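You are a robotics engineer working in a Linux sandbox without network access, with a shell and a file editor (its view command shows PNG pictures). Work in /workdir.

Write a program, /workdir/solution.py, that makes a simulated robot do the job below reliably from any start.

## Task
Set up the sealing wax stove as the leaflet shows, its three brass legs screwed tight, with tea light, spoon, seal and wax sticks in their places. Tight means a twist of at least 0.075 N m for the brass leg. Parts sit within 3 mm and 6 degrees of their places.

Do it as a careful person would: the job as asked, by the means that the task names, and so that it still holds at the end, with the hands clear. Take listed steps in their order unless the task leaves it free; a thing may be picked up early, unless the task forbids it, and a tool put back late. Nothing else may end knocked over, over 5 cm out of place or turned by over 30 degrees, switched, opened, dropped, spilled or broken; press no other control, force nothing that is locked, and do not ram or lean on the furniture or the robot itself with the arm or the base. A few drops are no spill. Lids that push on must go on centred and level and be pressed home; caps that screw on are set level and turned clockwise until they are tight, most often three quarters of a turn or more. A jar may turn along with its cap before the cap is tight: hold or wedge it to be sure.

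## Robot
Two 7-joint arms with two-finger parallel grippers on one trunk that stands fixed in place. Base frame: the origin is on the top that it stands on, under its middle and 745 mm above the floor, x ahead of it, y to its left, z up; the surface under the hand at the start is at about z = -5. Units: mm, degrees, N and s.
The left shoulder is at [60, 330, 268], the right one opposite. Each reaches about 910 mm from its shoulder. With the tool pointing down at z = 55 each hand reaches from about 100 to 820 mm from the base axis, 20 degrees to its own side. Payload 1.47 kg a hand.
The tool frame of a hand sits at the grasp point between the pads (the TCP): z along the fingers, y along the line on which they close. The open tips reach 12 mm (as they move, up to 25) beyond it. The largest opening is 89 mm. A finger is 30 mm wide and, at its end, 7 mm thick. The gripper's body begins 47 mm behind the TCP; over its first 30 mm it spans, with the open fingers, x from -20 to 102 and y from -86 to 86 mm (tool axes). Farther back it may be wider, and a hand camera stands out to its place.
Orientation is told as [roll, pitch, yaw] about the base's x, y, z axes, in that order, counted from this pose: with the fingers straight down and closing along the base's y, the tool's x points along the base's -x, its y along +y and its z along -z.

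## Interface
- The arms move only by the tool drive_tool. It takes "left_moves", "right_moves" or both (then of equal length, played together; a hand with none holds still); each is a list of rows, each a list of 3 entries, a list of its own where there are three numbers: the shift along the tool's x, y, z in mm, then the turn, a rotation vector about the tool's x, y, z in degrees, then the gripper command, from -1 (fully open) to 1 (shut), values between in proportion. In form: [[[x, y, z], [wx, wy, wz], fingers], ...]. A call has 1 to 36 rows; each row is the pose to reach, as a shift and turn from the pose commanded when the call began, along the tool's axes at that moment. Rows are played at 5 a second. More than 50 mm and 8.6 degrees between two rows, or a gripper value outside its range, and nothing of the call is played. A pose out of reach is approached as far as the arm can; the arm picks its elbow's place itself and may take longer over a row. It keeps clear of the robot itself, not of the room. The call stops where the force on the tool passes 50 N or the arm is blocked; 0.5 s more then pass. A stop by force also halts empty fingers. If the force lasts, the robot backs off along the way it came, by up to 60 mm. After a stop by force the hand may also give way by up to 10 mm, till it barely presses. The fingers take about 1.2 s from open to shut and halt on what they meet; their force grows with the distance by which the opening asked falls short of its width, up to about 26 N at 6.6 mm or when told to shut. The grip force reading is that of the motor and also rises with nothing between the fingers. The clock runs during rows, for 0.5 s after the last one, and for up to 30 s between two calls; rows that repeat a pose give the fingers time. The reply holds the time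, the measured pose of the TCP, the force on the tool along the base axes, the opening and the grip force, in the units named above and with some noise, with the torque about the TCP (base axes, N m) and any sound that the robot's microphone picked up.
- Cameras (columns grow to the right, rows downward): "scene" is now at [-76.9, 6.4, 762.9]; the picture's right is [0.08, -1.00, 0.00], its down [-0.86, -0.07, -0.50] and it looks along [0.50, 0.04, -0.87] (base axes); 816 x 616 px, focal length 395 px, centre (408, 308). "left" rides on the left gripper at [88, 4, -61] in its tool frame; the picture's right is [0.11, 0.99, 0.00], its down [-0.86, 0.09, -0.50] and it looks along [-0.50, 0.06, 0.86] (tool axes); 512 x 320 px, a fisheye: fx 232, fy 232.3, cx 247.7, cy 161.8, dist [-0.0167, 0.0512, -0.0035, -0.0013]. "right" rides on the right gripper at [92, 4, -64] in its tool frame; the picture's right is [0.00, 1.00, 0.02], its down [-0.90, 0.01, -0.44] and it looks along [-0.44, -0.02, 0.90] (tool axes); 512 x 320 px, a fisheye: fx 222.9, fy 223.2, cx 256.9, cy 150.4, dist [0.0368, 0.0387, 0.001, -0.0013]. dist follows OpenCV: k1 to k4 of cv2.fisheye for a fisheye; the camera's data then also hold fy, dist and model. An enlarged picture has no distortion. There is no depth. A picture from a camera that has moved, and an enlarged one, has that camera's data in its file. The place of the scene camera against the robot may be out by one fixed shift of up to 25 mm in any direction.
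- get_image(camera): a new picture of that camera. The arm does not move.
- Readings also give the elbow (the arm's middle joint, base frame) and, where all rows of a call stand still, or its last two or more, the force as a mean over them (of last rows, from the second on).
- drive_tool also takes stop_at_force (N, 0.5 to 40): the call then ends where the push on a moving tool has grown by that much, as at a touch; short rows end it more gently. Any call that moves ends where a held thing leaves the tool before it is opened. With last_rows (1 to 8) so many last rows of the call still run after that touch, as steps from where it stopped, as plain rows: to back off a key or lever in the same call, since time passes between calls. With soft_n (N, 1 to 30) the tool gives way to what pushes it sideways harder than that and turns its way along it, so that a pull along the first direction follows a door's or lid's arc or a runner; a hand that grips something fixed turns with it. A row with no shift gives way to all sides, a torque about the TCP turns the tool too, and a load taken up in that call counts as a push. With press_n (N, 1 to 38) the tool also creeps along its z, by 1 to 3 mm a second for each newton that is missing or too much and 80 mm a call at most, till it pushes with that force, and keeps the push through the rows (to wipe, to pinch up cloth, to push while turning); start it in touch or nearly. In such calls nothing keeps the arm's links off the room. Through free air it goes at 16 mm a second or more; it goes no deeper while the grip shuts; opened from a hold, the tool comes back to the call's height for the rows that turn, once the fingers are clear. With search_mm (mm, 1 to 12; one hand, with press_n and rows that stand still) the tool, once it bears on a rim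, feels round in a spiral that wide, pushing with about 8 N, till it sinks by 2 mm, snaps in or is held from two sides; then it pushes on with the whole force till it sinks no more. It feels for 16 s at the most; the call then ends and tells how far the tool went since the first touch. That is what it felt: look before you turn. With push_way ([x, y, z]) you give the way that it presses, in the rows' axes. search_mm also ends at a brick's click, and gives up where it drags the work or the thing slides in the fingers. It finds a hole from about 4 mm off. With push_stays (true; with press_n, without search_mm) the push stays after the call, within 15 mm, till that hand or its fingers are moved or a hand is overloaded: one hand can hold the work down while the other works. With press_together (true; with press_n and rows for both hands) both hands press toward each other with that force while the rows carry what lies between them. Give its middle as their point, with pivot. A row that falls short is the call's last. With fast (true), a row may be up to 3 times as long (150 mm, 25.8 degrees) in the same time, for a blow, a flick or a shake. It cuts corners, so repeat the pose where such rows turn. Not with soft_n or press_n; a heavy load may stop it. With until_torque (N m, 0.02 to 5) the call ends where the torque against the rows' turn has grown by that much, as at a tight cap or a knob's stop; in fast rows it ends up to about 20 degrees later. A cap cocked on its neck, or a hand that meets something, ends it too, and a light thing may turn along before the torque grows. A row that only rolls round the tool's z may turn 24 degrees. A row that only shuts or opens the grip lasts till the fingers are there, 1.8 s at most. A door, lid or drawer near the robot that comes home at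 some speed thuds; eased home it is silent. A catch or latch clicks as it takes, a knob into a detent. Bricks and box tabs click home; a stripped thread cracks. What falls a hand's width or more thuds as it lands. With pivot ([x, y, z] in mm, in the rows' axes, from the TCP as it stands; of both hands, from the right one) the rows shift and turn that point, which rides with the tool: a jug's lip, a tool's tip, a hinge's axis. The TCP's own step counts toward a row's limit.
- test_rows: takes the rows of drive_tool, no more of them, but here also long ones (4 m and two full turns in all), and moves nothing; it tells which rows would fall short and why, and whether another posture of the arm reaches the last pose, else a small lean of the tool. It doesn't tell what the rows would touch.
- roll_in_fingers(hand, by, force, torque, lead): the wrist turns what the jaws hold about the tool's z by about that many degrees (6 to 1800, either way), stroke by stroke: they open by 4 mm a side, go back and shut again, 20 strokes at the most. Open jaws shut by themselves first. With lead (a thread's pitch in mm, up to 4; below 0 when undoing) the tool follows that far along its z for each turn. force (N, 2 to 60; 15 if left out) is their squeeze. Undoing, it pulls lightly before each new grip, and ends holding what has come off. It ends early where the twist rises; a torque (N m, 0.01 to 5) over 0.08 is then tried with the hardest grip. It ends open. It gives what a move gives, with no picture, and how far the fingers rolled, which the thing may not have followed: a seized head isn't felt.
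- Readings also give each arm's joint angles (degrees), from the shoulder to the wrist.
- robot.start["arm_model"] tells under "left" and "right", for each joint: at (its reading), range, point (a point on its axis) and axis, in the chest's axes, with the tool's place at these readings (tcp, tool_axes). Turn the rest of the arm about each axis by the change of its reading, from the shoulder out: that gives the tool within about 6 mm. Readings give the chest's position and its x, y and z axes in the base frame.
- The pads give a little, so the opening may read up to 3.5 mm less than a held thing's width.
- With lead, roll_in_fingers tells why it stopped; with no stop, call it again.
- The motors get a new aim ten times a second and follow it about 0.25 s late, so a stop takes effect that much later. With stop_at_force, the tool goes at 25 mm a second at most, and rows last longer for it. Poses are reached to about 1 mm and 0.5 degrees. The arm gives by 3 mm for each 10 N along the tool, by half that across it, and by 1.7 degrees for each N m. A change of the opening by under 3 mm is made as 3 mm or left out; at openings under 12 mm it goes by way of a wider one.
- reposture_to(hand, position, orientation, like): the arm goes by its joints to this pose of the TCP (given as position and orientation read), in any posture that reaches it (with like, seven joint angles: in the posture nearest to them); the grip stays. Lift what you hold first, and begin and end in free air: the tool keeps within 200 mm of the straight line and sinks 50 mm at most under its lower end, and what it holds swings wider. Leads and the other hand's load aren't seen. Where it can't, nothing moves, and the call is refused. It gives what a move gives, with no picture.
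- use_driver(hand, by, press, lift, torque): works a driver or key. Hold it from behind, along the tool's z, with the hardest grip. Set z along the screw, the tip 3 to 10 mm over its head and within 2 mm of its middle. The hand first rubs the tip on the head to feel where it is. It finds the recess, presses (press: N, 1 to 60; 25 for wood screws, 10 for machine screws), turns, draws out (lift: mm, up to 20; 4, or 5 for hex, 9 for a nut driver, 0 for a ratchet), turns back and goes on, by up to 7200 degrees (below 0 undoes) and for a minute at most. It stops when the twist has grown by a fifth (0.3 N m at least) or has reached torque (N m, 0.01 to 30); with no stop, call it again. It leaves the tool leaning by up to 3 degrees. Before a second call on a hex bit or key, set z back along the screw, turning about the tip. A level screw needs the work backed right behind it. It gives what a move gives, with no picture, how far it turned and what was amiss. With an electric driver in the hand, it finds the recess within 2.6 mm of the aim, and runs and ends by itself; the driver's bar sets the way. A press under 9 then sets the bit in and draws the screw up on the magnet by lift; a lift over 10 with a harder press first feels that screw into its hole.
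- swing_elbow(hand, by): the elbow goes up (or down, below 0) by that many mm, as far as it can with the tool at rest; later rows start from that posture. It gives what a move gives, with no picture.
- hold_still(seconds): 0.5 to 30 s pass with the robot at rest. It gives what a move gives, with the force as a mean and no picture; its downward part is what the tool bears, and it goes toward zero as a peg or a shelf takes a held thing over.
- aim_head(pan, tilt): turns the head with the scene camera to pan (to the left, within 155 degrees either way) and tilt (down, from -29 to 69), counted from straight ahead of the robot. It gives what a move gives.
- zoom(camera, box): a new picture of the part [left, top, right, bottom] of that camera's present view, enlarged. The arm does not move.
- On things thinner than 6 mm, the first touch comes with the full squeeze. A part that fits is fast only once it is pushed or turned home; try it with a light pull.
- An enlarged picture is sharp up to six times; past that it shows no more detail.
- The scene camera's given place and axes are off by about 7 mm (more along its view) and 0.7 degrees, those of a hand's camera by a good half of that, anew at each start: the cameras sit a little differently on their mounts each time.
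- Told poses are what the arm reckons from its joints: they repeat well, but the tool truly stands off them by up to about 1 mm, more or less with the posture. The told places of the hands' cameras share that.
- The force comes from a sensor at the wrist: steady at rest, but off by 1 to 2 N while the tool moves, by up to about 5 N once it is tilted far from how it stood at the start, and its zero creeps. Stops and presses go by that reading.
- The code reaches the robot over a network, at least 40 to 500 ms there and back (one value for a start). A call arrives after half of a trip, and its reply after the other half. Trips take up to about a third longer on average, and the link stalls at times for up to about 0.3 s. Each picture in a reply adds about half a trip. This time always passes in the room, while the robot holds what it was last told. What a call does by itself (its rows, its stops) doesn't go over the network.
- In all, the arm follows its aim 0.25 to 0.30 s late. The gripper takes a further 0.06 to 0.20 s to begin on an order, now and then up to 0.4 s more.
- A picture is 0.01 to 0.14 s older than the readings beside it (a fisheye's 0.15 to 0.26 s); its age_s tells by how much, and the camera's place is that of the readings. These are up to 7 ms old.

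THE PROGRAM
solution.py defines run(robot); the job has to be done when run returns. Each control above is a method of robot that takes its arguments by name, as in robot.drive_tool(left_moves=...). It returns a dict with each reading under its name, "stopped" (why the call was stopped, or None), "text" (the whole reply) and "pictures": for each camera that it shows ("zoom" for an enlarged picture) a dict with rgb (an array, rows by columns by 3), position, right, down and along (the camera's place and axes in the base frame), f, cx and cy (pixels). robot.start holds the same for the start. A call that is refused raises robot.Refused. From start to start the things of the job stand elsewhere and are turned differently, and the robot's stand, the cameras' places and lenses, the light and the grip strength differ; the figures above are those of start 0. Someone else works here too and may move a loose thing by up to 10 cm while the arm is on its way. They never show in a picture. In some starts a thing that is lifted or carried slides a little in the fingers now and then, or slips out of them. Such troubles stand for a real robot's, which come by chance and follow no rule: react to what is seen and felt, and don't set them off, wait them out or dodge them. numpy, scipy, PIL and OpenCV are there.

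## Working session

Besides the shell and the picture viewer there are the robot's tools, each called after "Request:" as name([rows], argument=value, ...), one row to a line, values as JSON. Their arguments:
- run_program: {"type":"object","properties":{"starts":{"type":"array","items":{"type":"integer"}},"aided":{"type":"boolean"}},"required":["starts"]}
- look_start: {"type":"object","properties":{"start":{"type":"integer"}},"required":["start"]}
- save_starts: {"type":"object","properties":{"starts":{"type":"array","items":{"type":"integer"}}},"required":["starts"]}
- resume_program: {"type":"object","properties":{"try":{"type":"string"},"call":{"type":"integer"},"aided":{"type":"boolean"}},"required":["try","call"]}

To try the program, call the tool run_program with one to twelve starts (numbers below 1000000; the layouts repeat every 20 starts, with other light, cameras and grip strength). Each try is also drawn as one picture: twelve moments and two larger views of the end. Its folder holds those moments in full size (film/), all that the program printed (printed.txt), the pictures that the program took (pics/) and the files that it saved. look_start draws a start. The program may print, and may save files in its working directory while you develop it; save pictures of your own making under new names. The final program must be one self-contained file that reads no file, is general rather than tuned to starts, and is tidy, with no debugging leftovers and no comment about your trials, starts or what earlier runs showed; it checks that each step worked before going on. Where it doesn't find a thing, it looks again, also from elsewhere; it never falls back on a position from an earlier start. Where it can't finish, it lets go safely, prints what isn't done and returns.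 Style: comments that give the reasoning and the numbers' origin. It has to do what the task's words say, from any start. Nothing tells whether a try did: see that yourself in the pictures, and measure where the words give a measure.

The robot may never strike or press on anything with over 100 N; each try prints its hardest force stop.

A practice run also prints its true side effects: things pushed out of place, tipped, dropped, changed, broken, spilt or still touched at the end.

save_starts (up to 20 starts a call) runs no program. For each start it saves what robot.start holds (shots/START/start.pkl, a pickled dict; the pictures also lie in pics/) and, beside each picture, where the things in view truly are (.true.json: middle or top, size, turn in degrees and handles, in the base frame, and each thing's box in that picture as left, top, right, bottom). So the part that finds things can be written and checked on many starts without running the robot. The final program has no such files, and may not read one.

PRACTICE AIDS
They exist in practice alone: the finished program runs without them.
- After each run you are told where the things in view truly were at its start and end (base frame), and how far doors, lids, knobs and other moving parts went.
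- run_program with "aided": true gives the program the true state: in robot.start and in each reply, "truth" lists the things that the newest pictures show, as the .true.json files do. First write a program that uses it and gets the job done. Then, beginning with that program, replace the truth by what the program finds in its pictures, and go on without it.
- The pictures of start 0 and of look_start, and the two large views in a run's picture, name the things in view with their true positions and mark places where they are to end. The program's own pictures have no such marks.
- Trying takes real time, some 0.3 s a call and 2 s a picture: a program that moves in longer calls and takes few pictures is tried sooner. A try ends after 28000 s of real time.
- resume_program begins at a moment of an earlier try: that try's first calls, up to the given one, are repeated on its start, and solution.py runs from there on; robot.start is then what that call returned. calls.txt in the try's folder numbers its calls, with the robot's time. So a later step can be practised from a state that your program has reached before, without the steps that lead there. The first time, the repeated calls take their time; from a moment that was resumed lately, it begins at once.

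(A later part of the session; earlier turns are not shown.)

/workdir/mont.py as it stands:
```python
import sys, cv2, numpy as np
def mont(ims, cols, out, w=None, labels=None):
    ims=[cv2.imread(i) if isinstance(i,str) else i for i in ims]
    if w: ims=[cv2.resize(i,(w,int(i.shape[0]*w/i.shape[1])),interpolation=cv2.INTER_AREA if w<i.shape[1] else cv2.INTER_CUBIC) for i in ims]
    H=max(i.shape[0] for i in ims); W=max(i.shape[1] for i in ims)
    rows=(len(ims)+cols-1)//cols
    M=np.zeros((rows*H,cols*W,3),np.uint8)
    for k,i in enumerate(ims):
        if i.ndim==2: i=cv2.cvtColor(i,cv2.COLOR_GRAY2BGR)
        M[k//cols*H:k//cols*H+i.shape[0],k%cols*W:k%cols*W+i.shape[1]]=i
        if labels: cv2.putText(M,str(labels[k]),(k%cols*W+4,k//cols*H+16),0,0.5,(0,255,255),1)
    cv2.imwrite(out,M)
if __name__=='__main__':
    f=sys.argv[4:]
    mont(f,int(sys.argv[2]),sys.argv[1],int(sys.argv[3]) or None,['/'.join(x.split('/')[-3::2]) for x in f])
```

View /tmp/a.png

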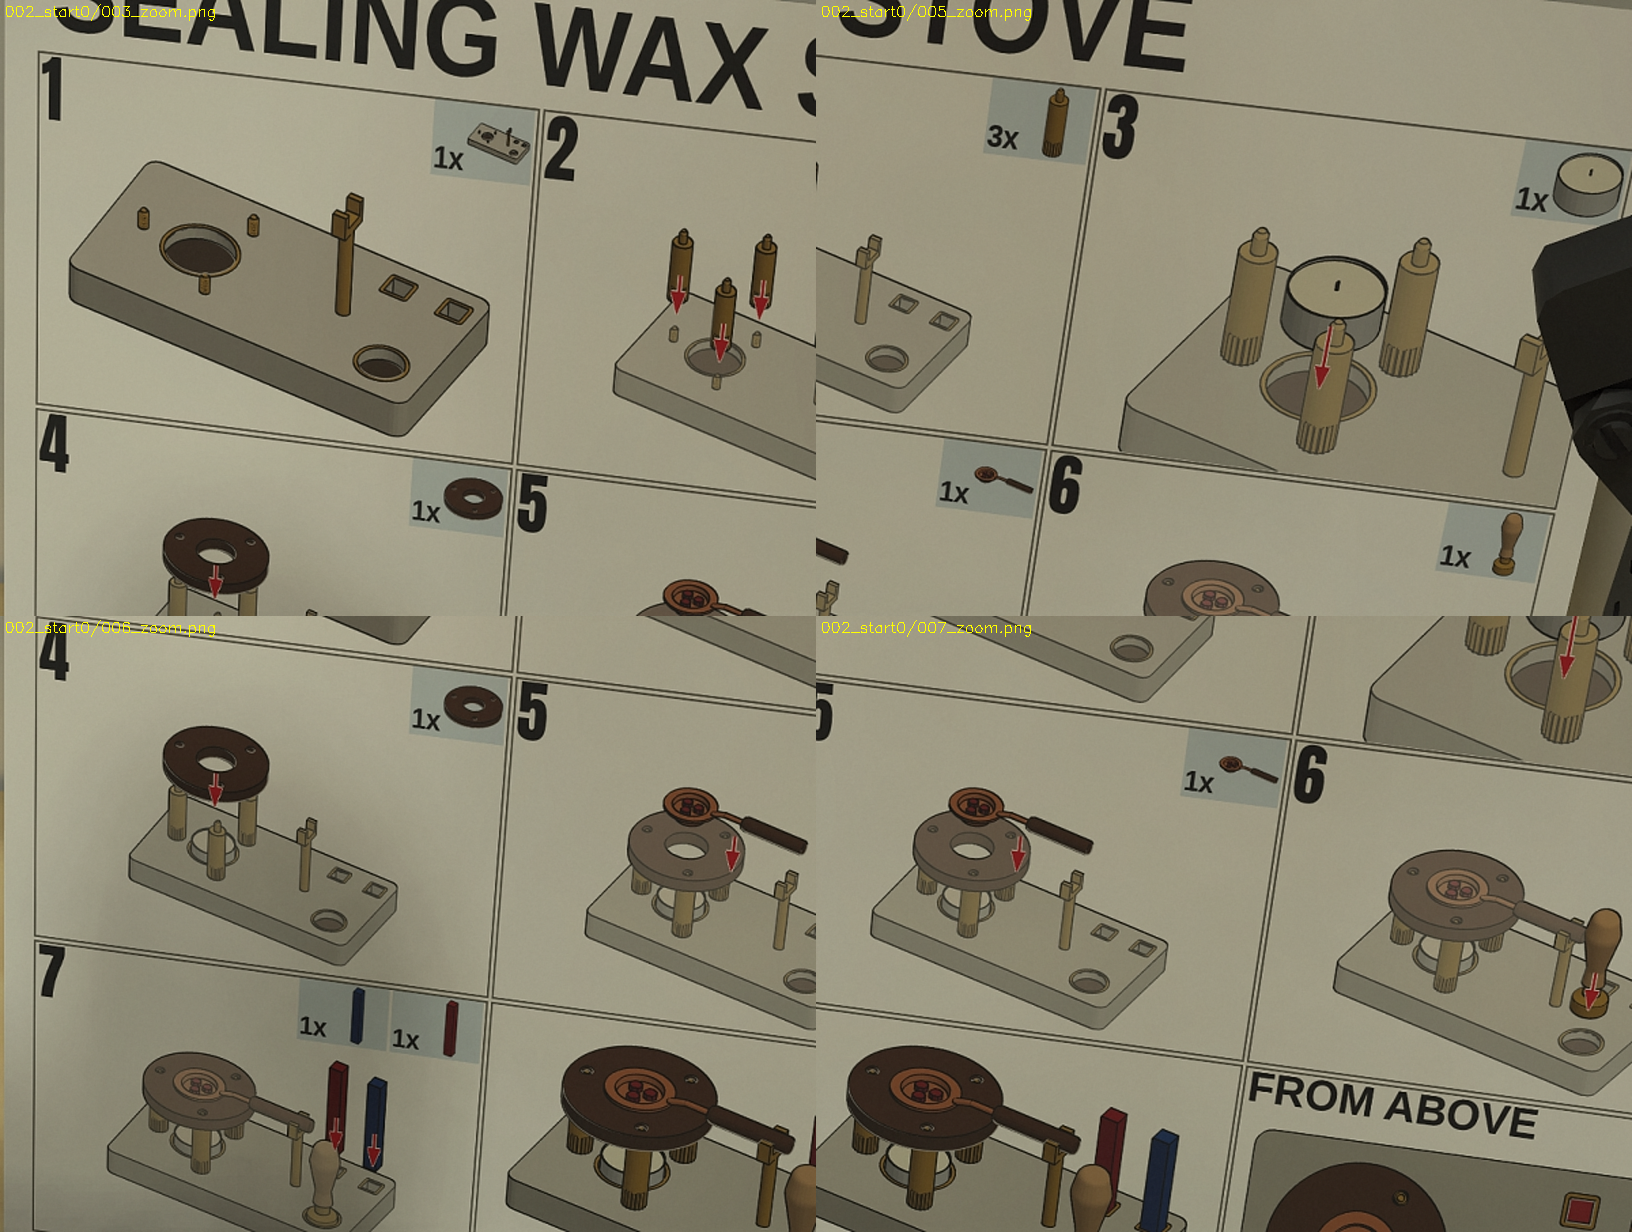

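View /tmp/b.png

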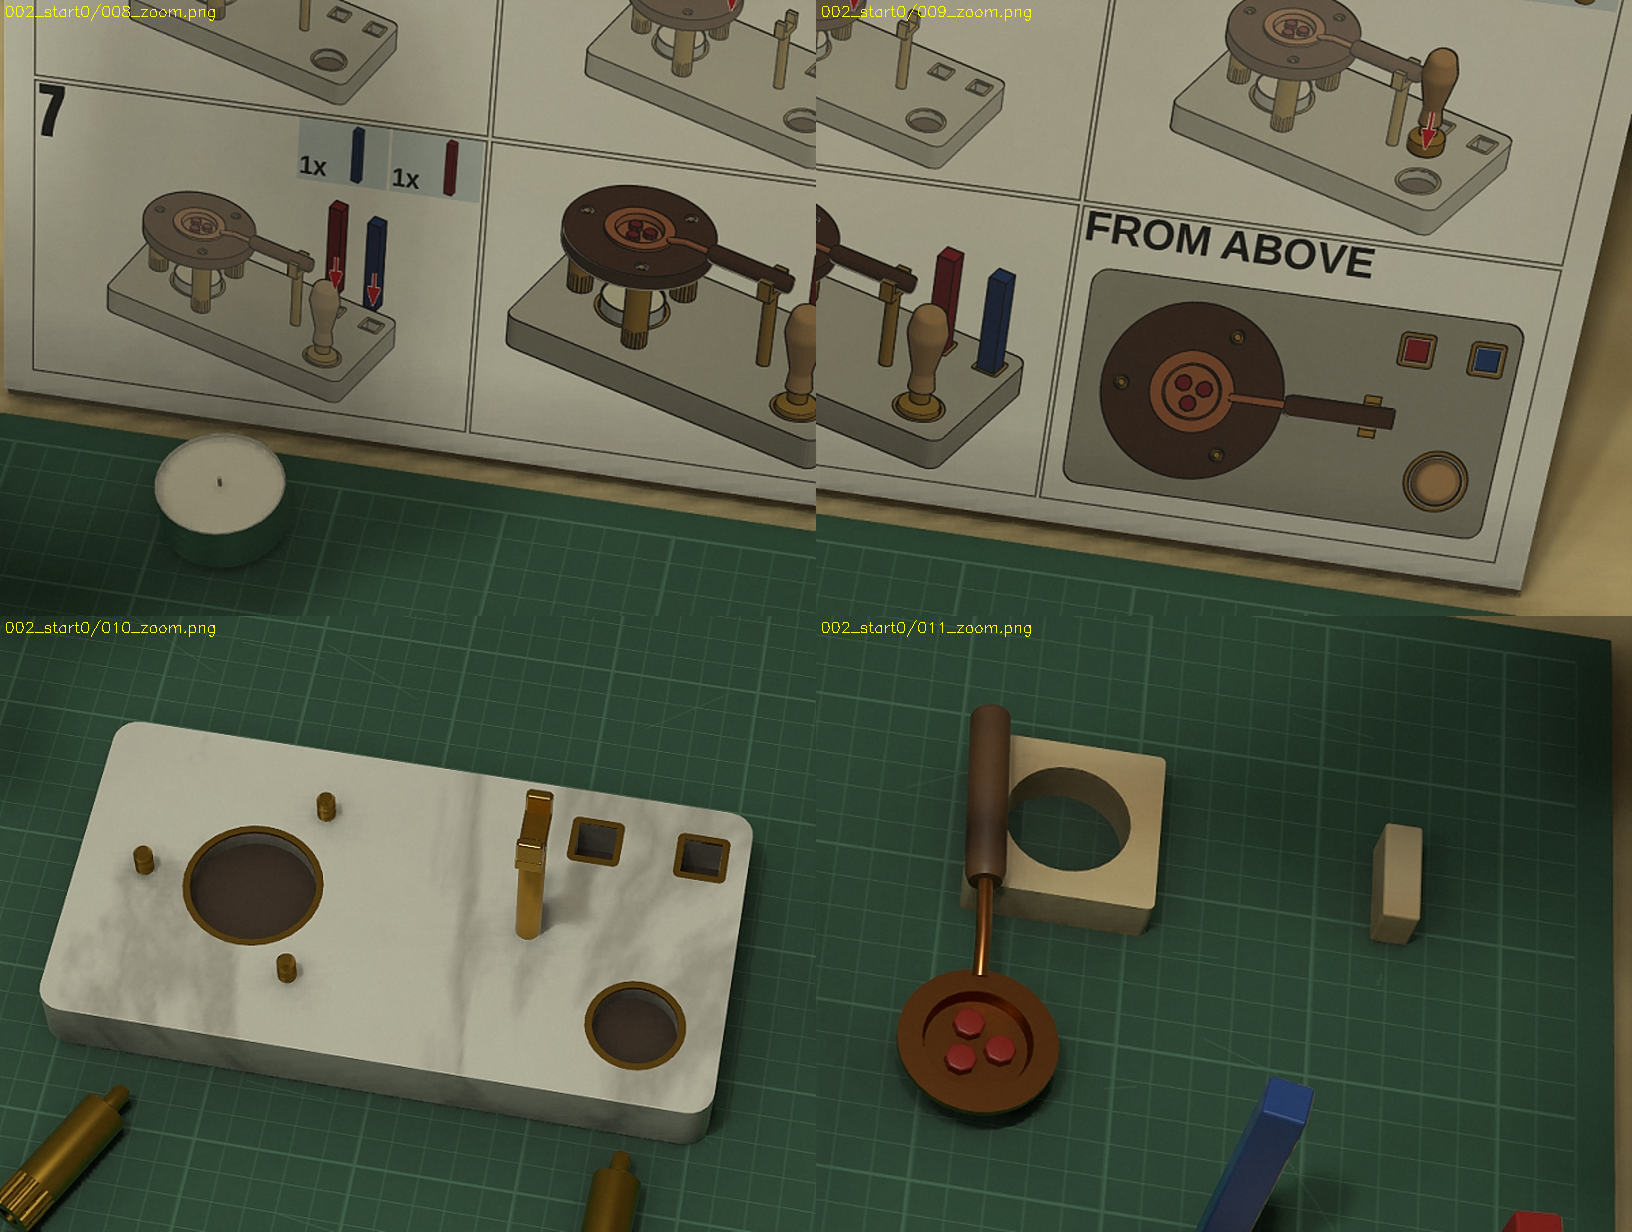

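View /tmp/c.png

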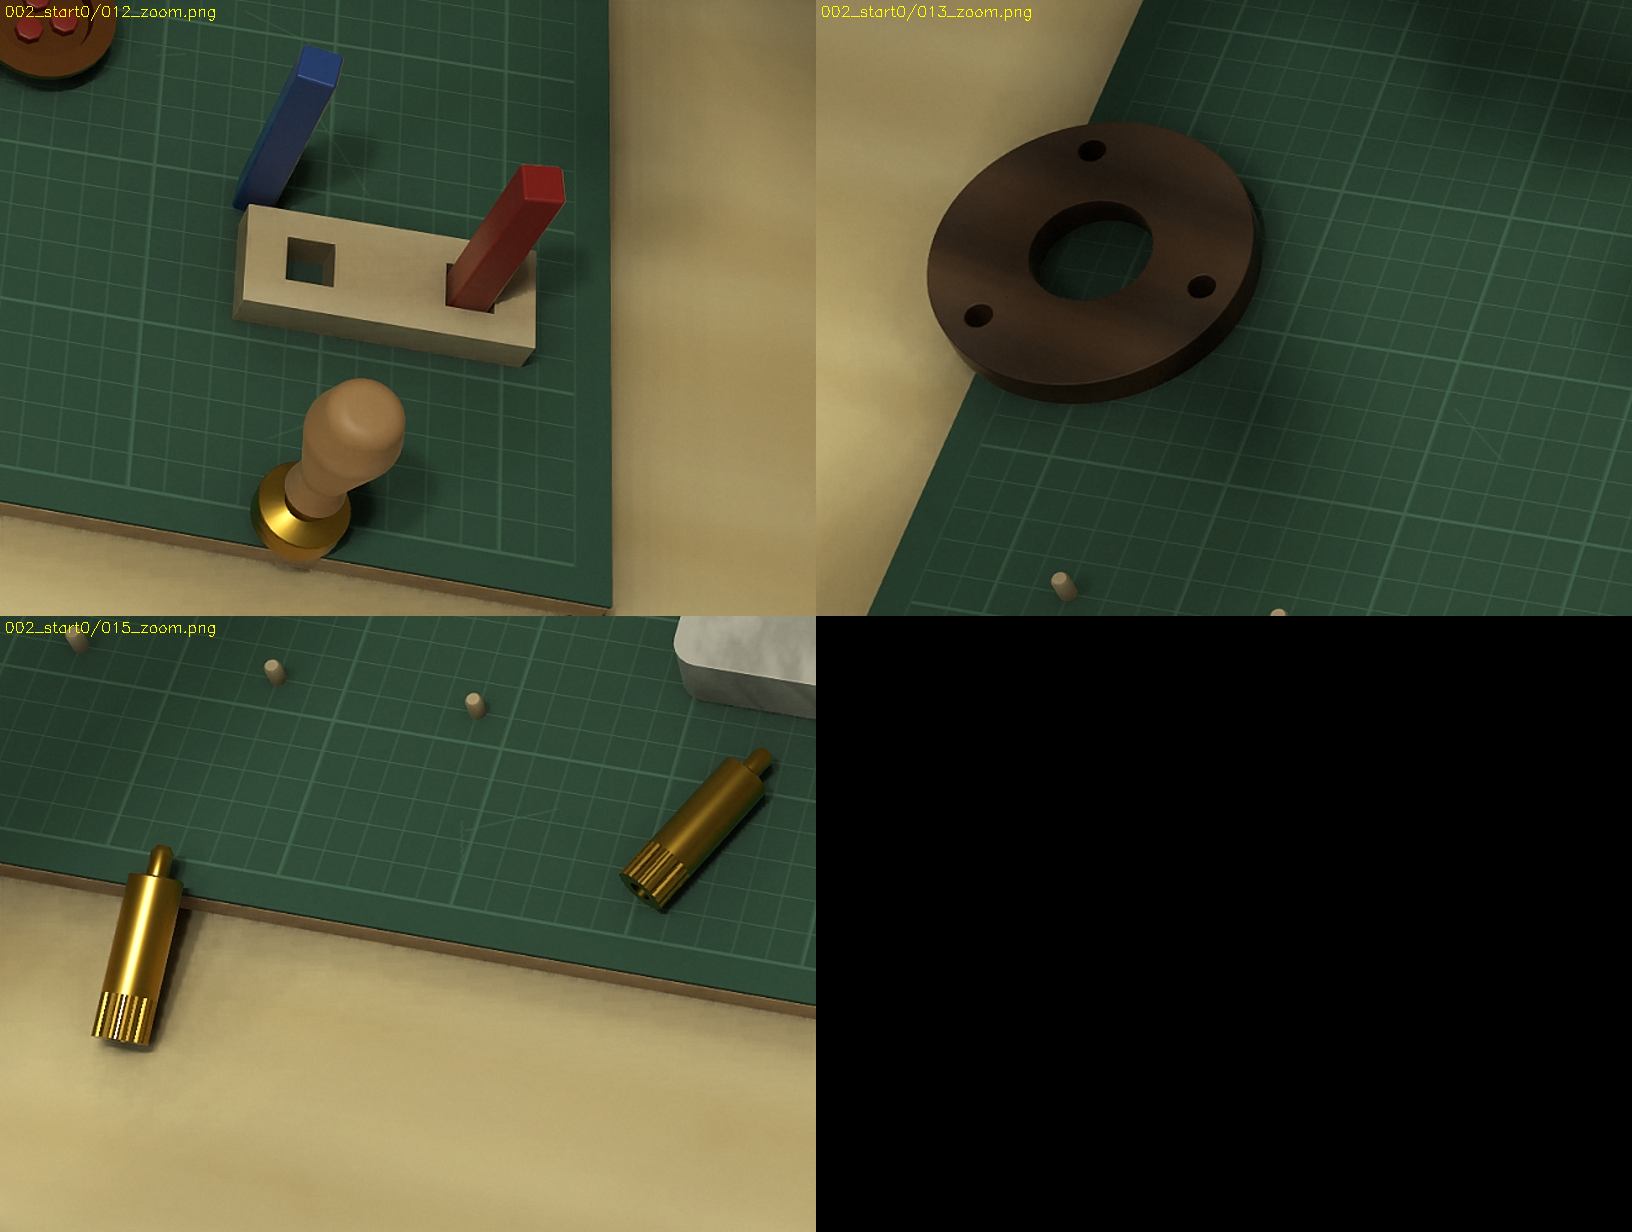

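```bash
cd /workdir; cat > t1.py <<'E'
import json,pickle,cv2,numpy as np
from mont import mont
ims=[];full=[]
for s in range(20):
    d=pickle.load(open(f'shots/{s}/start.pkl','rb'))
    T={}
    th=json.load(open(f'shots/{s}/pics/000_scene.true.json'))['things']
    print(s,d['left_position'],d['right_position'],d['head pan, tilt'],d['left_joint angles'],d['right_joint angles'])
    print('   '+' | '.join(f"{t['name'].split()[0][:3]+t['name'].split()[-1][:3]} {[int(x) for x in t['centre']]} {int(t['yaw'])},{t['tilt']}".replace(', ',',') for t in th))
    im=d['pictures']['scene']['rgb'][:,:,::-1]
    full.append(im.copy())
    ims.append(im[60:440,180:640].copy())
mont(full,4,'/tmp/a.png',480,list(range(20)))
E
python3 t1.py
```

```text
0 [404.0, 226.1, 313.6] [355.5, -164.9, 358.3] [4.4, 59.9] [57.7, -28.7, -32.2, 125.2, -15.1, 80.0, -148.6] [61.2, -29.9, -23.3, 120.7, -11.5, 87.2, -138.7]
   redsti [274,-246,47] -91,0 | blusti [303,-191,47] 164,0 | tealig [526,145,15] 70,0 | woorin [425,332,12] 74,0 | melspo [391,-131,20] -2,2 | seasta [208,-198,46] 1,0 | braleg [231,273,10] 170,74 | braleg [277,126,15] 58,90 | braleg [264,-38,15] 82,90 | marbas [362,31,50] -96,0 | greboa [382,29,8] -96,0 | lealea [650,1,128] -96,0
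1 [396.4, 239.0, 337.5] [455.1, -85.8, 254.2] [0.5, 63.5] [30.1, -26.0, -11.6, 123.3, -5.1, 82.2, -159.7] [27.3, -1.9, 4.4, 114.8, 0.1, 67.1, -148.4]
   redsti [249,-211,39] 6,0 | blusti [247,-252,39] 87,0 | tealig [297,175,9] 55,0 | woorin [466,296,6] -58,0 | melspo [367,-174,14] 116,2 | seasta [207,6,38] 130,0 | braleg [253,344,2] 88,107 | braleg [231,110,8] -150,90 | braleg [170,241,-3] 179,90 | lealea [609,-5,123] -94,0 | marbas [317,11,41] -93,0 | greboa [335,10,2] -93,0
2 [413.1, 208.8, 266.6] [367.9, -133.9, 354.6] [-2.6, 61.9] [71.7, -29.5, -44.2, 129.8, -20.9, 73.3, -142.4] [55.3, -23.1, -17.8, 117.6, -7.0, 84.5, -140.5]
   redsti [247,-264,48] 82,0 | blusti [269,-224,48] 175,0 | tealig [471,-45,18] -111,0 | woorin [447,300,15] -146,0 | melspo [417,-174,23] 81,2 | seasta [208,-286,47] 57,0 | braleg [273,297,18] -102,90 | braleg [234,110,18] 110,90 | braleg [203,141,18] -166,90 | lealea [610,12,132] -89,0 | marbas [321,6,51] -89,0 | greboa [340,7,12] -89,0
3 [368.1, 134.4, 347.8] [414.3, -204.8, 273.4] [-2.3, 64.9] [44.1, -22.2, -9.3, 118.9, -3.6, 83.1, -144.0] [65.4, -26.2, -38.9, 128.6, -16.7, 73.0, -145.6]
   redsti [261,-280,42] -5,0 | blusti [256,-238,42] -78,0 | tealig [390,-3,12] -141,0 | woorin [325,293,9] 168,0 | melspo [404,-189,17] 160,2 | seasta [178,-9,41] -75,0 | braleg [228,280,12] 48,90 | braleg [92,93,0] 167,90 | braleg [182,88,12] -88,90 | lealea [571,50,126] -85,0 | marbas [288,-6,45] -84,0 | greboa [307,-4,6] -84,0
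4 [527.4, 83.1, 350.2] [414.9, -286.4, 318.2] [-3.8, 62.6] [10.8, 11.0, 19.5, 84.0, -3.5, 85.5, -149.7] [81.1, -47.0, -50.4, 122.7, -34.3, 91.4, -139.2]
   redsti [255,-284,47] 179,0 | blusti [234,-327,47] 23,0 | tealig [473,-100,17] 164,0 | woorin [369,279,10] -60,9 | melspo [378,-245,22] 98,2 | seasta [212,-60,46] 72,0 | braleg [261,228,17] -18,90 | braleg [140,-96,6] 7,90 | braleg [199,10,17] -27,90 | lealea [595,-51,131] -89,0 | marbas [306,-57,49] -89,0 | greboa [325,-57,11] -89,0
5 [414.0, 206.7, 257.7] [436.5, -154.3, 276.3] [14.5, 62.3] [72.3, -28.9, -45.1, 130.7, -21.1, 71.8, -142.1] [66.4, -15.3, -37.3, 121.5, -9.7, 71.1, -146.6]
   redsti [275,-202,45] 91,0 | blusti [285,-136,45] 0,0 | tealig [451,48,15] 171,0 | woorin [362,406,7] -126,8 | melspo [335,-130,14] -100,8 | seasta [227,130,44] -103,0 | braleg [207,297,15] 164,90 | braleg [166,38,4] 166,90 | braleg [224,50,15] -122,90 | lealea [606,75,129] -89,0 | marbas [326,64,47] -89,0 | greboa [344,64,9] -89,0
6 [487.1, 85.0, 322.4] [440.0, -429.3, 315.1] [-0.2, 63.5] [19.6, 2.5, 10.5, 98.5, -0.5, 79.0, -149.8] [-67.0, -24.4, 42.9, 119.2, 16.6, 79.6, 150.2]
   redsti [266,-327,42] -2,0 | blusti [275,-351,42] 98,0 | tealig [441,-79,10] 53,0 | woorin [396,205,7] -109,0 | melspo [383,-265,15] 26,2 | seasta [221,-288,41] -76,0 | braleg [234,159,10] 139,90 | braleg [226,-153,10] 127,90 | braleg [163,-17,-2] -91,90 | lealea [618,-49,123] -84,0 | marbas [330,-77,44] -84,0 | greboa [350,-75,3] -84,0
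7 [437.6, 150.2, 257.4] [401.6, -230.8, 314.5] [-0.3, 62.0] [47.0, -11.6, -20.0, 123.6, -4.3, 67.4, -151.0] [64.3, -31.9, -37.0, 125.3, -18.8, 81.6, -145.4]
   redsti [299,-245,48] -95,0 | blusti [277,-286,48] 22,0 | tealig [486,-41,18] -152,0 | woorin [440,243,15] -53,0 | melspo [452,-220,17] 174,7 | seasta [272,-198,47] 166,0 | braleg [306,204,18] -113,90 | braleg [181,174,6] -3,90 | braleg [243,-4,18] 7,90 | marbas [348,-13,51] -88,0 | greboa [367,-12,11] -88,0 | lealea [645,-11,132] -89,0
8 [438.9, 146.6, 297.9] [370.2, -277.9, 315.4] [6.1, 67.0] [47.7, -12.0, -19.8, 117.3, -4.2, 74.0, -150.6] [61.2, -42.9, -35.9, 130.6, -23.6, 86.7, -145.2]
   redsti [189,-228,42] -3,0 | blusti [201,-293,42] 91,0 | tealig [426,57,11] -3,0 | woorin [313,339,4] 92,9 | melspo [387,-196,11] -106,8 | seasta [83,-27,4] 90,90 | braleg [158,240,11] -179,90 | braleg [196,13,11] 160,90 | braleg [155,-124,11] -98,90 | lealea [566,-18,125] -90,0 | marbas [271,0,44] -91,0 | greboa [290,0,5] -91,0
9 [377.1, 104.7, 327.8] [438.3, -284.3, 289.4] [-2.6, 63.7] [50.1, -18.0, -12.4, 118.3, -3.9, 79.2, -141.0] [83.5, -44.2, -56.4, 123.4, -35.6, 85.8, -140.7]
   redsti [287,-287,49] 95,0 | blusti [292,-330,49] 95,0 | tealig [376,118,18] -13,0 | woorin [371,270,15] -116,0 | melspo [388,-257,22] 66,2 | seasta [157,-246,10] -85,90 | braleg [188,179,17] -23,90 | braleg [224,6,17] 74,90 | braleg [158,69,5] 74,90 | marbas [324,-43,52] -85,0 | lealea [616,-11,131] -83,0 | greboa [343,-42,11] -85,0
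10 [330.2, 210.1, 349.5] [389.3, -44.8, 294.1] [9.1, 63.4] [58.8, -39.5, -23.1, 127.8, -14.6, 89.6, -139.2] [34.7, -8.5, 5.8, 115.2, 0.9, 73.1, -139.8]
   redsti [278,-197,48] -74,0 | blusti [274,-156,48] 98,0 | tealig [441,91,18] -141,0 | woorin [308,387,15] 174,0 | melspo [433,-26,17] -75,7 | seasta [171,-157,36] -7,0 | braleg [251,316,17] 161,90 | braleg [246,206,17] 15,90 | braleg [209,86,17] -95,90 | marbas [310,81,51] -85,0 | greboa [329,82,11] -85,0 | lealea [599,98,131] -86,0
11 [359.4, 155.0, 340.9] [410.5, -213.3, 279.2] [-1.9, 61.8] [62.5, -28.8, -24.4, 122.7, -11.6, 83.9, -138.1] [65.0, -28.0, -38.7, 128.7, -17.7, 74.6, -145.4]
   redsti [309,-300,48] 96,0 | blusti [326,-254,48] 100,0 | tealig [454,103,17] 65,0 | woorin [393,275,14] 120,0 | melspo [477,-148,16] -93,8 | seasta [264,-102,47] 17,0 | braleg [301,204,17] -152,90 | braleg [218,92,17] 99,90 | braleg [173,75,5] -50,90 | marbas [340,-20,51] -84,0 | greboa [359,-18,11] -84,0 | lealea [627,9,131] -84,0
12 [417.0, 200.8, 310.2] [383.3, -79.4, 306.4] [13.9, 65.7] [31.1, -19.6, -9.4, 122.8, -3.3, 76.6, -157.1] [41.3, -13.6, -3.2, 118.3, -0.8, 75.4, -141.5]
   redsti [200,-226,45] 89,0 | blusti [201,-184,45] 89,0 | tealig [424,164,13] 39,0 | woorin [363,303,11] 127,0 | melspo [387,27,13] -123,8 | seasta [138,196,44] -40,0 | braleg [214,344,13] -106,90 | braleg [57,41,1] 163,90 | braleg [153,-130,13] 122,90 | lealea [554,45,127] -92,0 | marbas [264,51,47] -91,0 | greboa [283,50,7] -91,0
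13 [437.8, 151.7, 271.5] [399.6, -233.2, 334.6] [-5.0, 63.7] [47.4, -12.3, -20.3, 122.0, -4.5, 69.5, -150.9] [64.3, -32.2, -36.1, 122.3, -18.4, 84.9, -145.7]
   redsti [237,-300,43] 79,0 | blusti [216,-331,43] 179,0 | tealig [385,23,11] 99,0 | woorin [300,278,7] 72,14 | melspo [301,-222,16] 13,1 | seasta [165,-239,42] 36,0 | braleg [237,297,-1] -149,90 | braleg [218,-69,11] 150,90 | braleg [250,74,11] -125,90 | lealea [585,-54,124] -90,0 | marbas [296,-57,46] -90,0 | greboa [316,-56,4] -90,0
14 [383.8, 258.5, 283.5] [449.6, -109.4, 284.8] [-1.9, 63.6] [45.5, -32.6, -26.3, 134.2, -14.2, 76.1, -153.7] [31.4, -5.9, -1.8, 114.0, -0.2, 71.9, -150.4]
   redsti [230,-290,49] 93,0 | blusti [207,-255,49] 175,0 | tealig [360,127,18] 151,0 | woorin [394,225,16] 31,0 | melspo [420,-3,18] 69,8 | seasta [193,34,49] 144,0 | braleg [236,230,18] -139,90 | braleg [238,154,18] 131,90 | braleg [149,189,18] -58,90 | lealea [572,-4,132] -89,0 | marbas [282,-10,52] -89,0 | greboa [302,-10,12] -89,0
15 [413.2, 208.9, 299.4] [443.0, -133.7, 272.2] [0.0, 63.6] [71.0, -29.4, -41.9, 124.9, -19.5, 78.6, -142.9] [55.8, -10.1, -26.6, 119.3, -4.8, 69.8, -148.8]
   redsti [256,-249,41] -2,0 | blusti [257,-207,41] 82,0 | tealig [405,68,10] -43,0 | woorin [351,324,7] -76,0 | melspo [430,-51,9] -106,7 | seasta [268,166,40] 57,0 | braleg [218,335,10] -26,90 | braleg [155,245,-2] 23,90 | braleg [238,38,10] 89,90 | lealea [612,11,124] -90,0 | marbas [315,26,43] -90,0 | greboa [335,25,3] -90,0
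16 [386.4, -62.4, 335.4] [66.0, -623.7, 332.5] [-18.7, 61.7] [46.5, 6.4, 4.0, 91.7, -0.4, 82.0, -129.5] [-86.2, -36.2, -1.8, 131.8, -1.1, 84.5, 92.4]
   redsti [225,-414,49] -4,0 | blusti [207,-374,49] 168,0 | tealig [392,65,18] -29,0 | woorin [479,106,15] -21,0 | melspo [311,-368,17] -172,9 | seasta [193,-441,48] 73,0 | braleg [239,93,18] -31,90 | braleg [160,-110,11] 179,108 | braleg [141,-269,11] 178,107 | marbas [312,-142,52] -96,0 | lealea [600,-173,131] -96,0 | greboa [332,-145,11] -96,0
17 [415.6, 203.6, 279.2] [370.0, -129.4, 305.1] [4.9, 64.4] [71.6, -28.1, -43.2, 127.3, -19.5, 74.9, -142.7] [54.7, -22.7, -18.1, 125.3, -7.1, 76.4, -140.4]
   redsti [275,-232,47] 168,0 | blusti [273,-191,47] 80,0 | tealig [322,263,17] 165,0 | woorin [369,335,15] -132,0 | melspo [375,-161,17] -26,7 | seasta [196,85,46] -38,0 | braleg [221,310,17] 7,90 | braleg [162,25,6] -99,90 | braleg [153,-76,6] 14,90 | marbas [321,37,50] -88,0 | greboa [340,38,11] -88,0 | lealea [617,8,131] -88,0
18 [420.7, 194.8, 270.1] [417.3, -199.9, 273.4] [-4.9, 62.2] [72.4, -26.1, -44.2, 127.4, -18.7, 72.6, -142.9] [65.6, -24.9, -38.8, 127.8, -16.1, 72.7, -145.6]
   redsti [206,-248,49] 176,0 | blusti [221,-289,49] -14,0 | tealig [422,46,18] -46,0 | woorin [459,235,15] -60,0 | melspo [415,-203,17] 99,8 | seasta [228,19,48] 53,0 | braleg [314,273,17] 172,90 | braleg [222,104,17] 159,90 | braleg [208,145,17] -152,90 | lealea [597,-75,131] -98,0 | marbas [311,-22,51] -97,0 | greboa [330,-24,11] -97,0
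19 [356.6, 161.5, 318.3] [373.4, -117.7, 351.8] [-3.0, 64.4] [38.5, -27.2, -7.1, 127.7, -3.2, 79.3, -147.2] [55.3, -20.3, -17.2, 115.9, -6.0, 83.6, -140.1]
   redsti [207,-303,42] -89,0 | blusti [209,-262,42] 88,0 | tealig [386,56,12] 152,0 | woorin [297,225,10] 131,0 | melspo [358,-148,17] -94,1 | seasta [174,-14,41] 126,0 | braleg [202,298,1] 103,90 | braleg [193,103,12] 51,90 | braleg [192,190,12] 3,90 | lealea [564,24,126] -93,0 | marbas [273,-40,44] -92,0 | greboa [292,-40,6] -92,0
```

View /tmp/a.png

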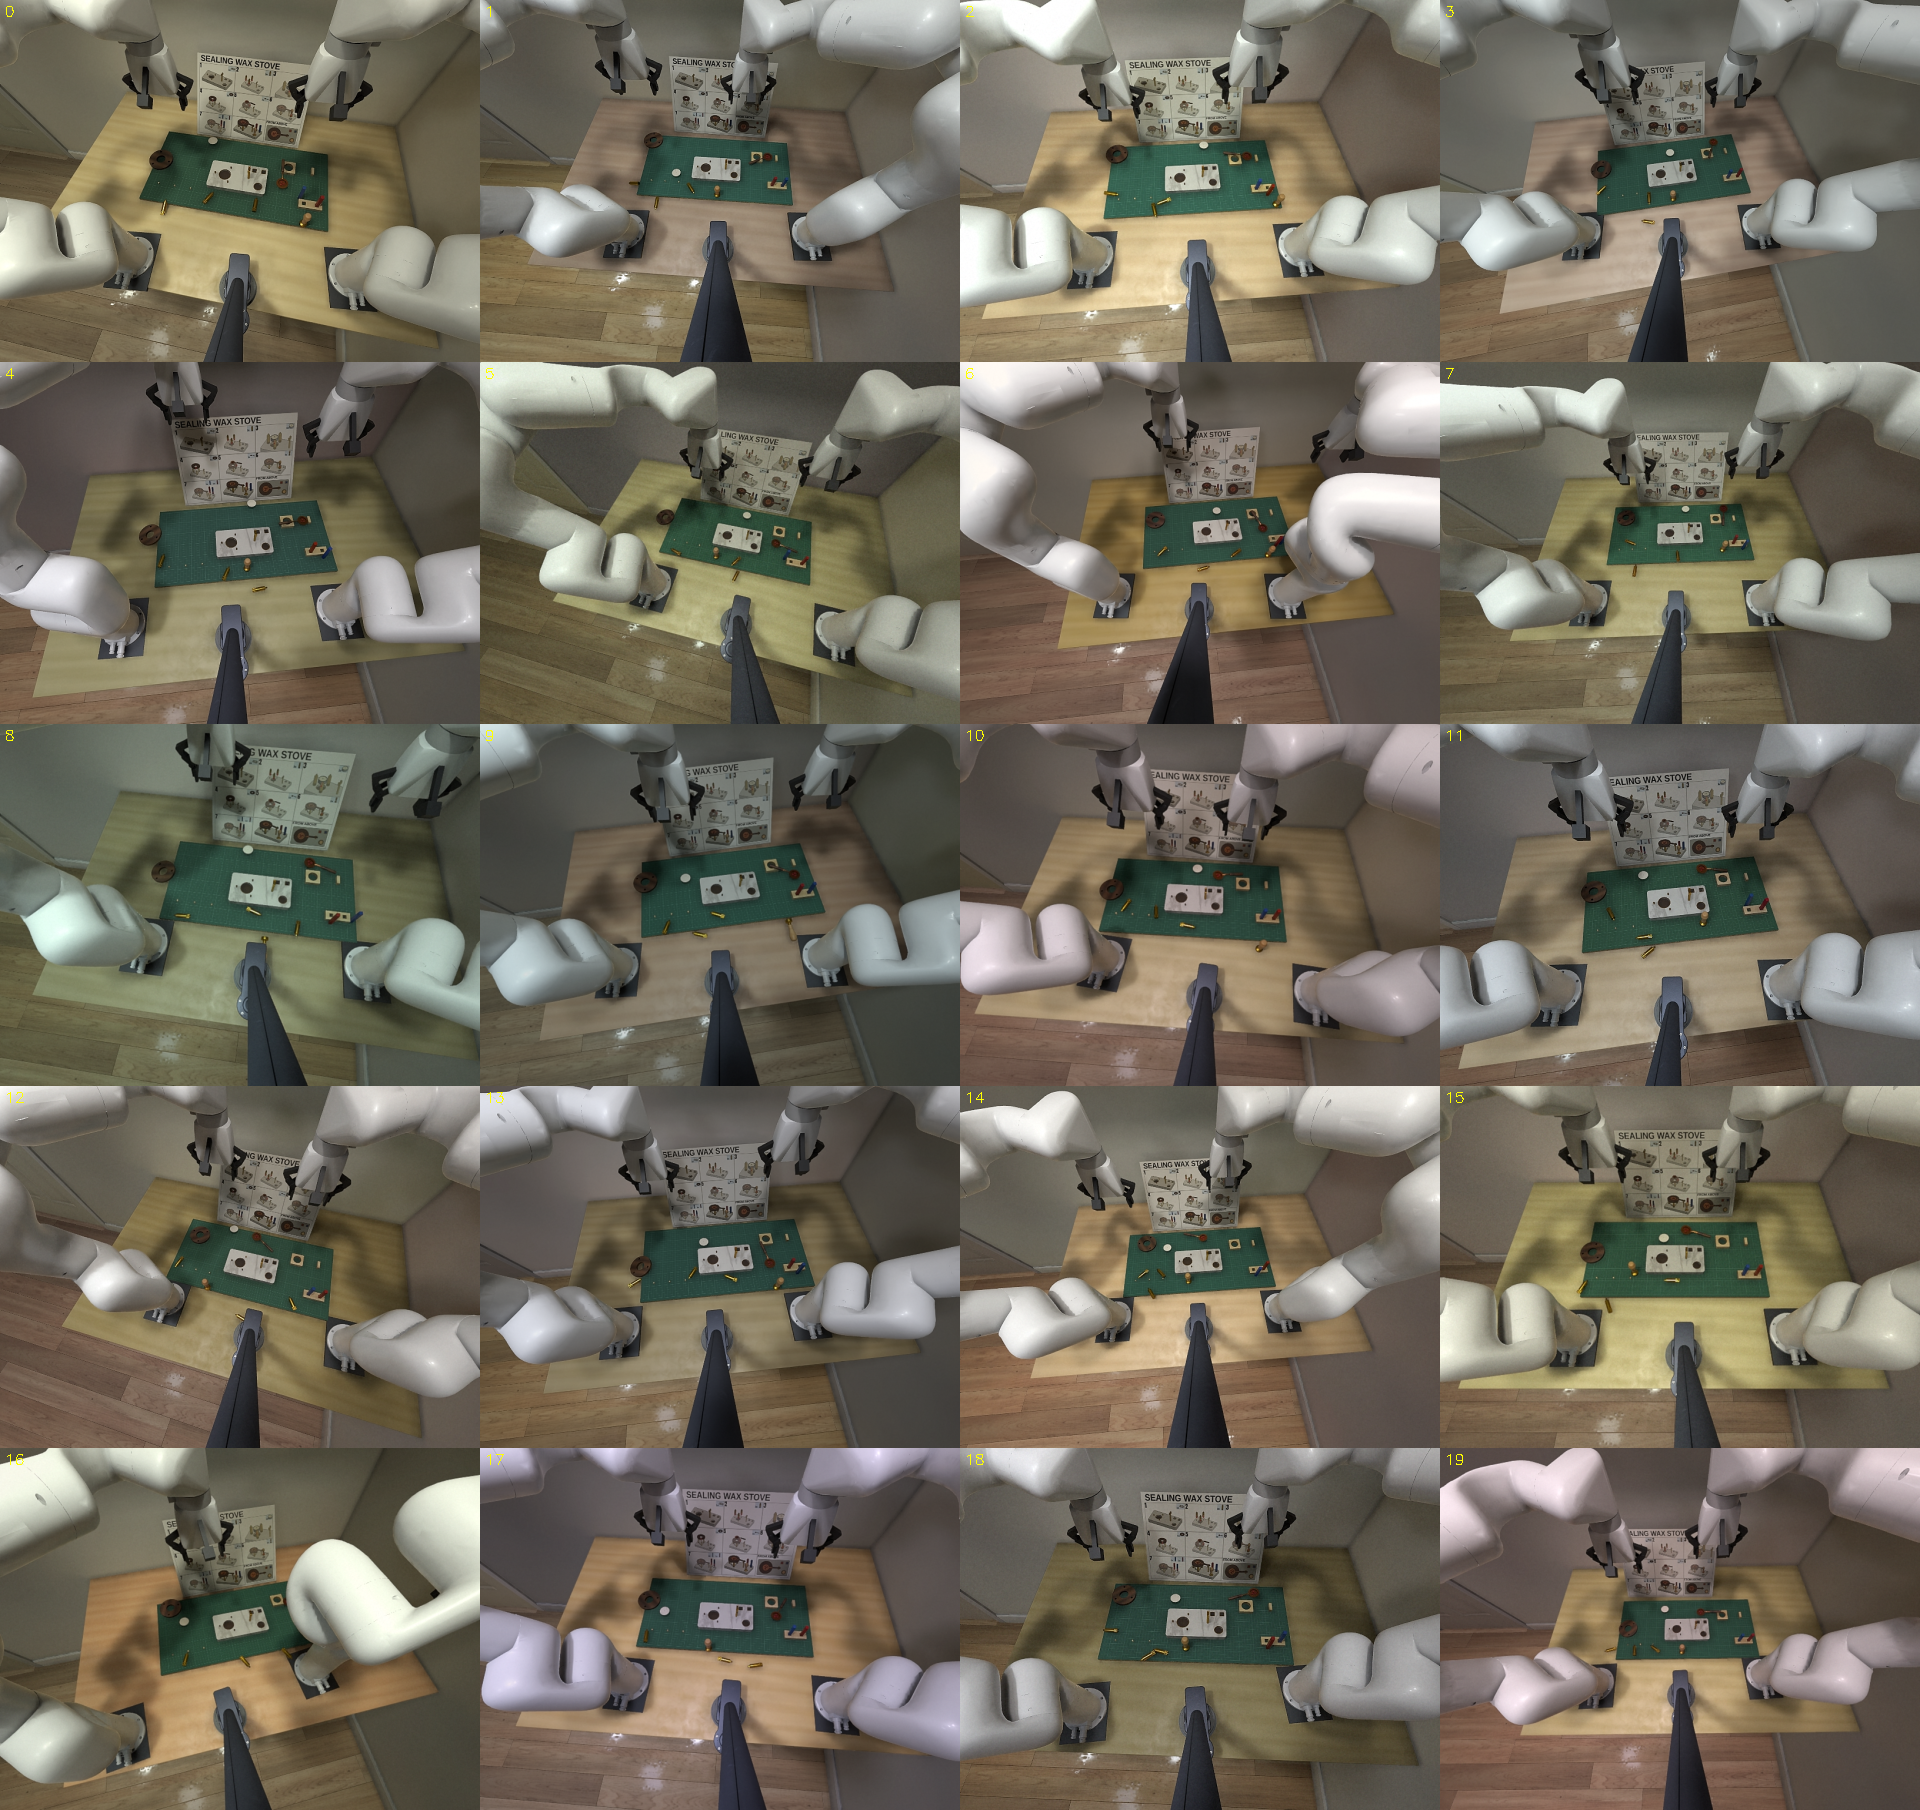

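```bash
cd /workdir; python3 - <<'E'
import json
for s in range(20):
    th=json.load(open(f'shots/{s}/pics/000_scene.true.json'))['things']
    d={t['name']:t for t in th}
    print(s,' '.join(f"{n.split()[0][:3]}{[int(x) for x in d[n]['size']]}".replace(', ',',') for n in sorted(d)), d['green project board']['foot_top_z'],d['marble stove base']['foot_top_z'], json.load(open(f'shots/{s}/pics/000_scene.json'))['position'],json.load(open(f'shots/{s}/pics/000_scene.json'))['f'])
E
cat > solution.py <<'E'
import numpy as np
def proj(c,P):
    d=np.array(P,float)-c['position']
    return c['cx']+c['f']*(d@c['right'])/(d@c['along']), c['cy']+c['f']*(d@c['down'])/(d@c['along'])
def run(robot):
    c=robot.start['pictures']['scene']
    T={t['name']:t for t in robot.start['truth']}
    u,v=proj(c,T['leaflet']['centre'])
    robot.zoom(camera='scene',box=[u-120,v-85,u+120,v+95])
    u,v=proj(c,T['marble stove base']['centre'])
    robot.zoom(camera='scene',box=[u-80,v-50,u+80,v+70])
E
```

```text
0 blu[11,11,79] bra[15,15,54] gre[655,318,26] lea[420,193,265] mar[208,109,85] mel[120,42,23] red[11,11,79] sea[25,25,77] tea[38,38,16] woo[89,89,10] [-5.0, 21.0] [7.0, 92.0] [-76.9, 6.4, 762.9] 395.2
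1 blu[10,10,74] bra[14,14,50] gre[612,297,24] lea[420,193,265] mar[195,102,79] mel[112,39,21] red[10,10,74] sea[23,23,72] tea[35,35,15] woo[84,84,9] [-10.0, 14.0] [1.0, 81.0] [-82.7, 0.6, 757.9] 349.4
2 blu[10,10,75] bra[14,14,51] gre[623,302,25] lea[420,193,265] mar[198,104,80] mel[114,40,22] red[10,10,75] sea[24,24,74] tea[36,36,15] woo[85,85,9] [-1.0, 24.0] [11.0, 91.0] [-80.0, -3.6, 760.2] 379.8
3 blu[10,10,75] bra[14,14,51] gre[620,301,24] lea[420,193,265] mar[197,103,80] mel[114,39,22] red[10,10,75] sea[23,23,73] tea[36,36,15] woo[85,85,9] [-7.0, 18.0] [5.0, 85.0] [-85.2, -3.1, 756.0] 334.8
4 blu[10,10,74] bra[14,14,50] gre[613,297,24] lea[420,193,265] mar[195,102,79] mel[112,39,21] red[10,10,74] sea[23,23,72] tea[35,35,15] woo[84,84,9] [-1.0, 23.0] [10.0, 89.0] [-81.3, -5.1, 759.2] 399.0
5 blu[10,10,74] bra[14,14,50] gre[609,295,24] lea[420,193,265] mar[194,102,79] mel[112,39,21] red[10,10,74] sea[23,23,72] tea[35,35,15] woo[83,83,9] [-3.0, 21.0] [8.0, 87.0] [-83.2, 19.9, 759.6] 335.1
6 blu[11,11,79] bra[15,15,53] gre[650,315,26] lea[420,193,265] mar[207,108,84] mel[119,41,23] red[11,11,79] sea[25,25,77] tea[37,37,16] woo[89,89,10] [-9.0, 16.0] [2.0, 86.0] [-82.7, -0.3, 757.9] 332.3
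7 blu[10,10,76] bra[14,14,51] gre[625,303,25] lea[420,193,265] mar[199,104,81] mel[115,40,22] red[10,10,76] sea[24,24,74] tea[36,36,15] woo[85,85,9] [-1.0, 24.0] [11.0, 91.0] [-80.0, -0.4, 760.1] 316.5
8 blu[10,10,76] bra[14,14,51] gre[623,302,25] lea[420,193,265] mar[198,104,81] mel[114,40,22] red[10,10,76] sea[24,24,74] tea[36,36,15] woo[85,85,9] [-7.0, 17.0] [4.0, 84.0] [-89.2, 7.6, 753.4] 417.7
9 blu[11,11,79] bra[15,15,53] gre[648,314,26] lea[420,193,265] mar[206,108,84] mel[119,41,23] red[11,11,79] sea[25,25,77] tea[37,37,16] woo[88,88,10] [-2.0, 24.0] [10.0, 94.0] [-83.1, -3.4, 757.7] 394.3
10 blu[11,11,76] bra[14,14,52] gre[630,306,25] lea[420,193,265] mar[201,105,81] mel[116,40,22] red[11,11,76] sea[24,24,75] tea[36,36,15] woo[86,86,10] [-1.0, 24.0] [10.0, 92.0] [-83.4, 12.3, 758.1] 398.2
11 blu[11,11,77] bra[14,14,52] gre[636,308,25] lea[420,193,265] mar[202,106,82] mel[117,40,22] red[11,11,77] sea[24,24,75] tea[37,37,15] woo[87,87,10] [-2.0, 23.0] [10.0, 92.0] [-79.8, -2.7, 760.3] 414.9
12 blu[11,11,78] bra[15,15,52] gre[639,310,25] lea[420,193,265] mar[203,107,83] mel[117,41,22] red[11,11,78] sea[24,24,76] tea[37,37,16] woo[87,87,10] [-6.0, 19.0] [6.0, 88.0] [-88.7, 17.7, 755.0] 337.9
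13 blu[11,11,80] bra[15,15,54] gre[659,319,26] lea[420,193,265] mar[210,110,85] mel[121,42,23] red[11,11,80] sea[25,25,78] tea[38,38,16] woo[90,90,10] [-9.0, 17.0] [3.0, 88.0] [-83.3, -6.7, 757.6] 361.1
14 blu[11,11,78] bra[15,15,52] gre[640,310,25] lea[420,193,265] mar[204,107,83] mel[117,41,22] red[11,11,78] sea[24,24,76] tea[37,37,16] woo[87,87,10] [-1.0, 24.0] [11.0, 93.0] [-82.9, -2.6, 757.8] 313.2
15 blu[11,11,77] bra[14,14,52] gre[632,306,25] lea[420,193,265] mar[201,105,82] mel[116,40,22] red[11,11,77] sea[24,24,75] tea[36,36,15] woo[86,86,10] [-9.0, 16.0] [3.0, 84.0] [-82.9, 0.1, 757.8] 402.4
16 blu[11,11,78] bra[15,15,53] gre[643,312,25] lea[420,193,265] mar[205,107,83] mel[118,41,22] red[11,11,78] sea[24,24,76] tea[37,37,16] woo[88,88,10] [-1.0, 24.0] [11.0, 94.0] [-83.8, -25.8, 760.5] 365.4
17 blu[10,10,74] bra[14,14,50] gre[614,298,24] lea[420,193,265] mar[195,102,79] mel[113,39,21] red[10,10,74] sea[23,23,73] tea[35,35,15] woo[84,84,9] [-1.0, 23.0] [10.0, 89.0] [-84.6, 6.5, 756.7] 384.5
18 blu[11,11,77] bra[14,14,52] gre[634,307,25] lea[420,193,265] mar[202,106,82] mel[116,40,22] red[11,11,77] sea[24,24,75] tea[37,37,15] woo[86,86,10] [-1.0, 24.0] [10.0, 92.0] [-80.8, -6.8, 759.6] 418.2
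19 blu[10,10,74] bra[14,14,50] gre[610,296,24] lea[420,193,265] mar[194,102,79] mel[112,39,21] red[10,10,74] sea[23,23,72] tea[35,35,15] woo[83,83,9] [-6.0, 18.0] [5.0, 84.0] [-84.3, -3.9, 756.7] 310.9
```

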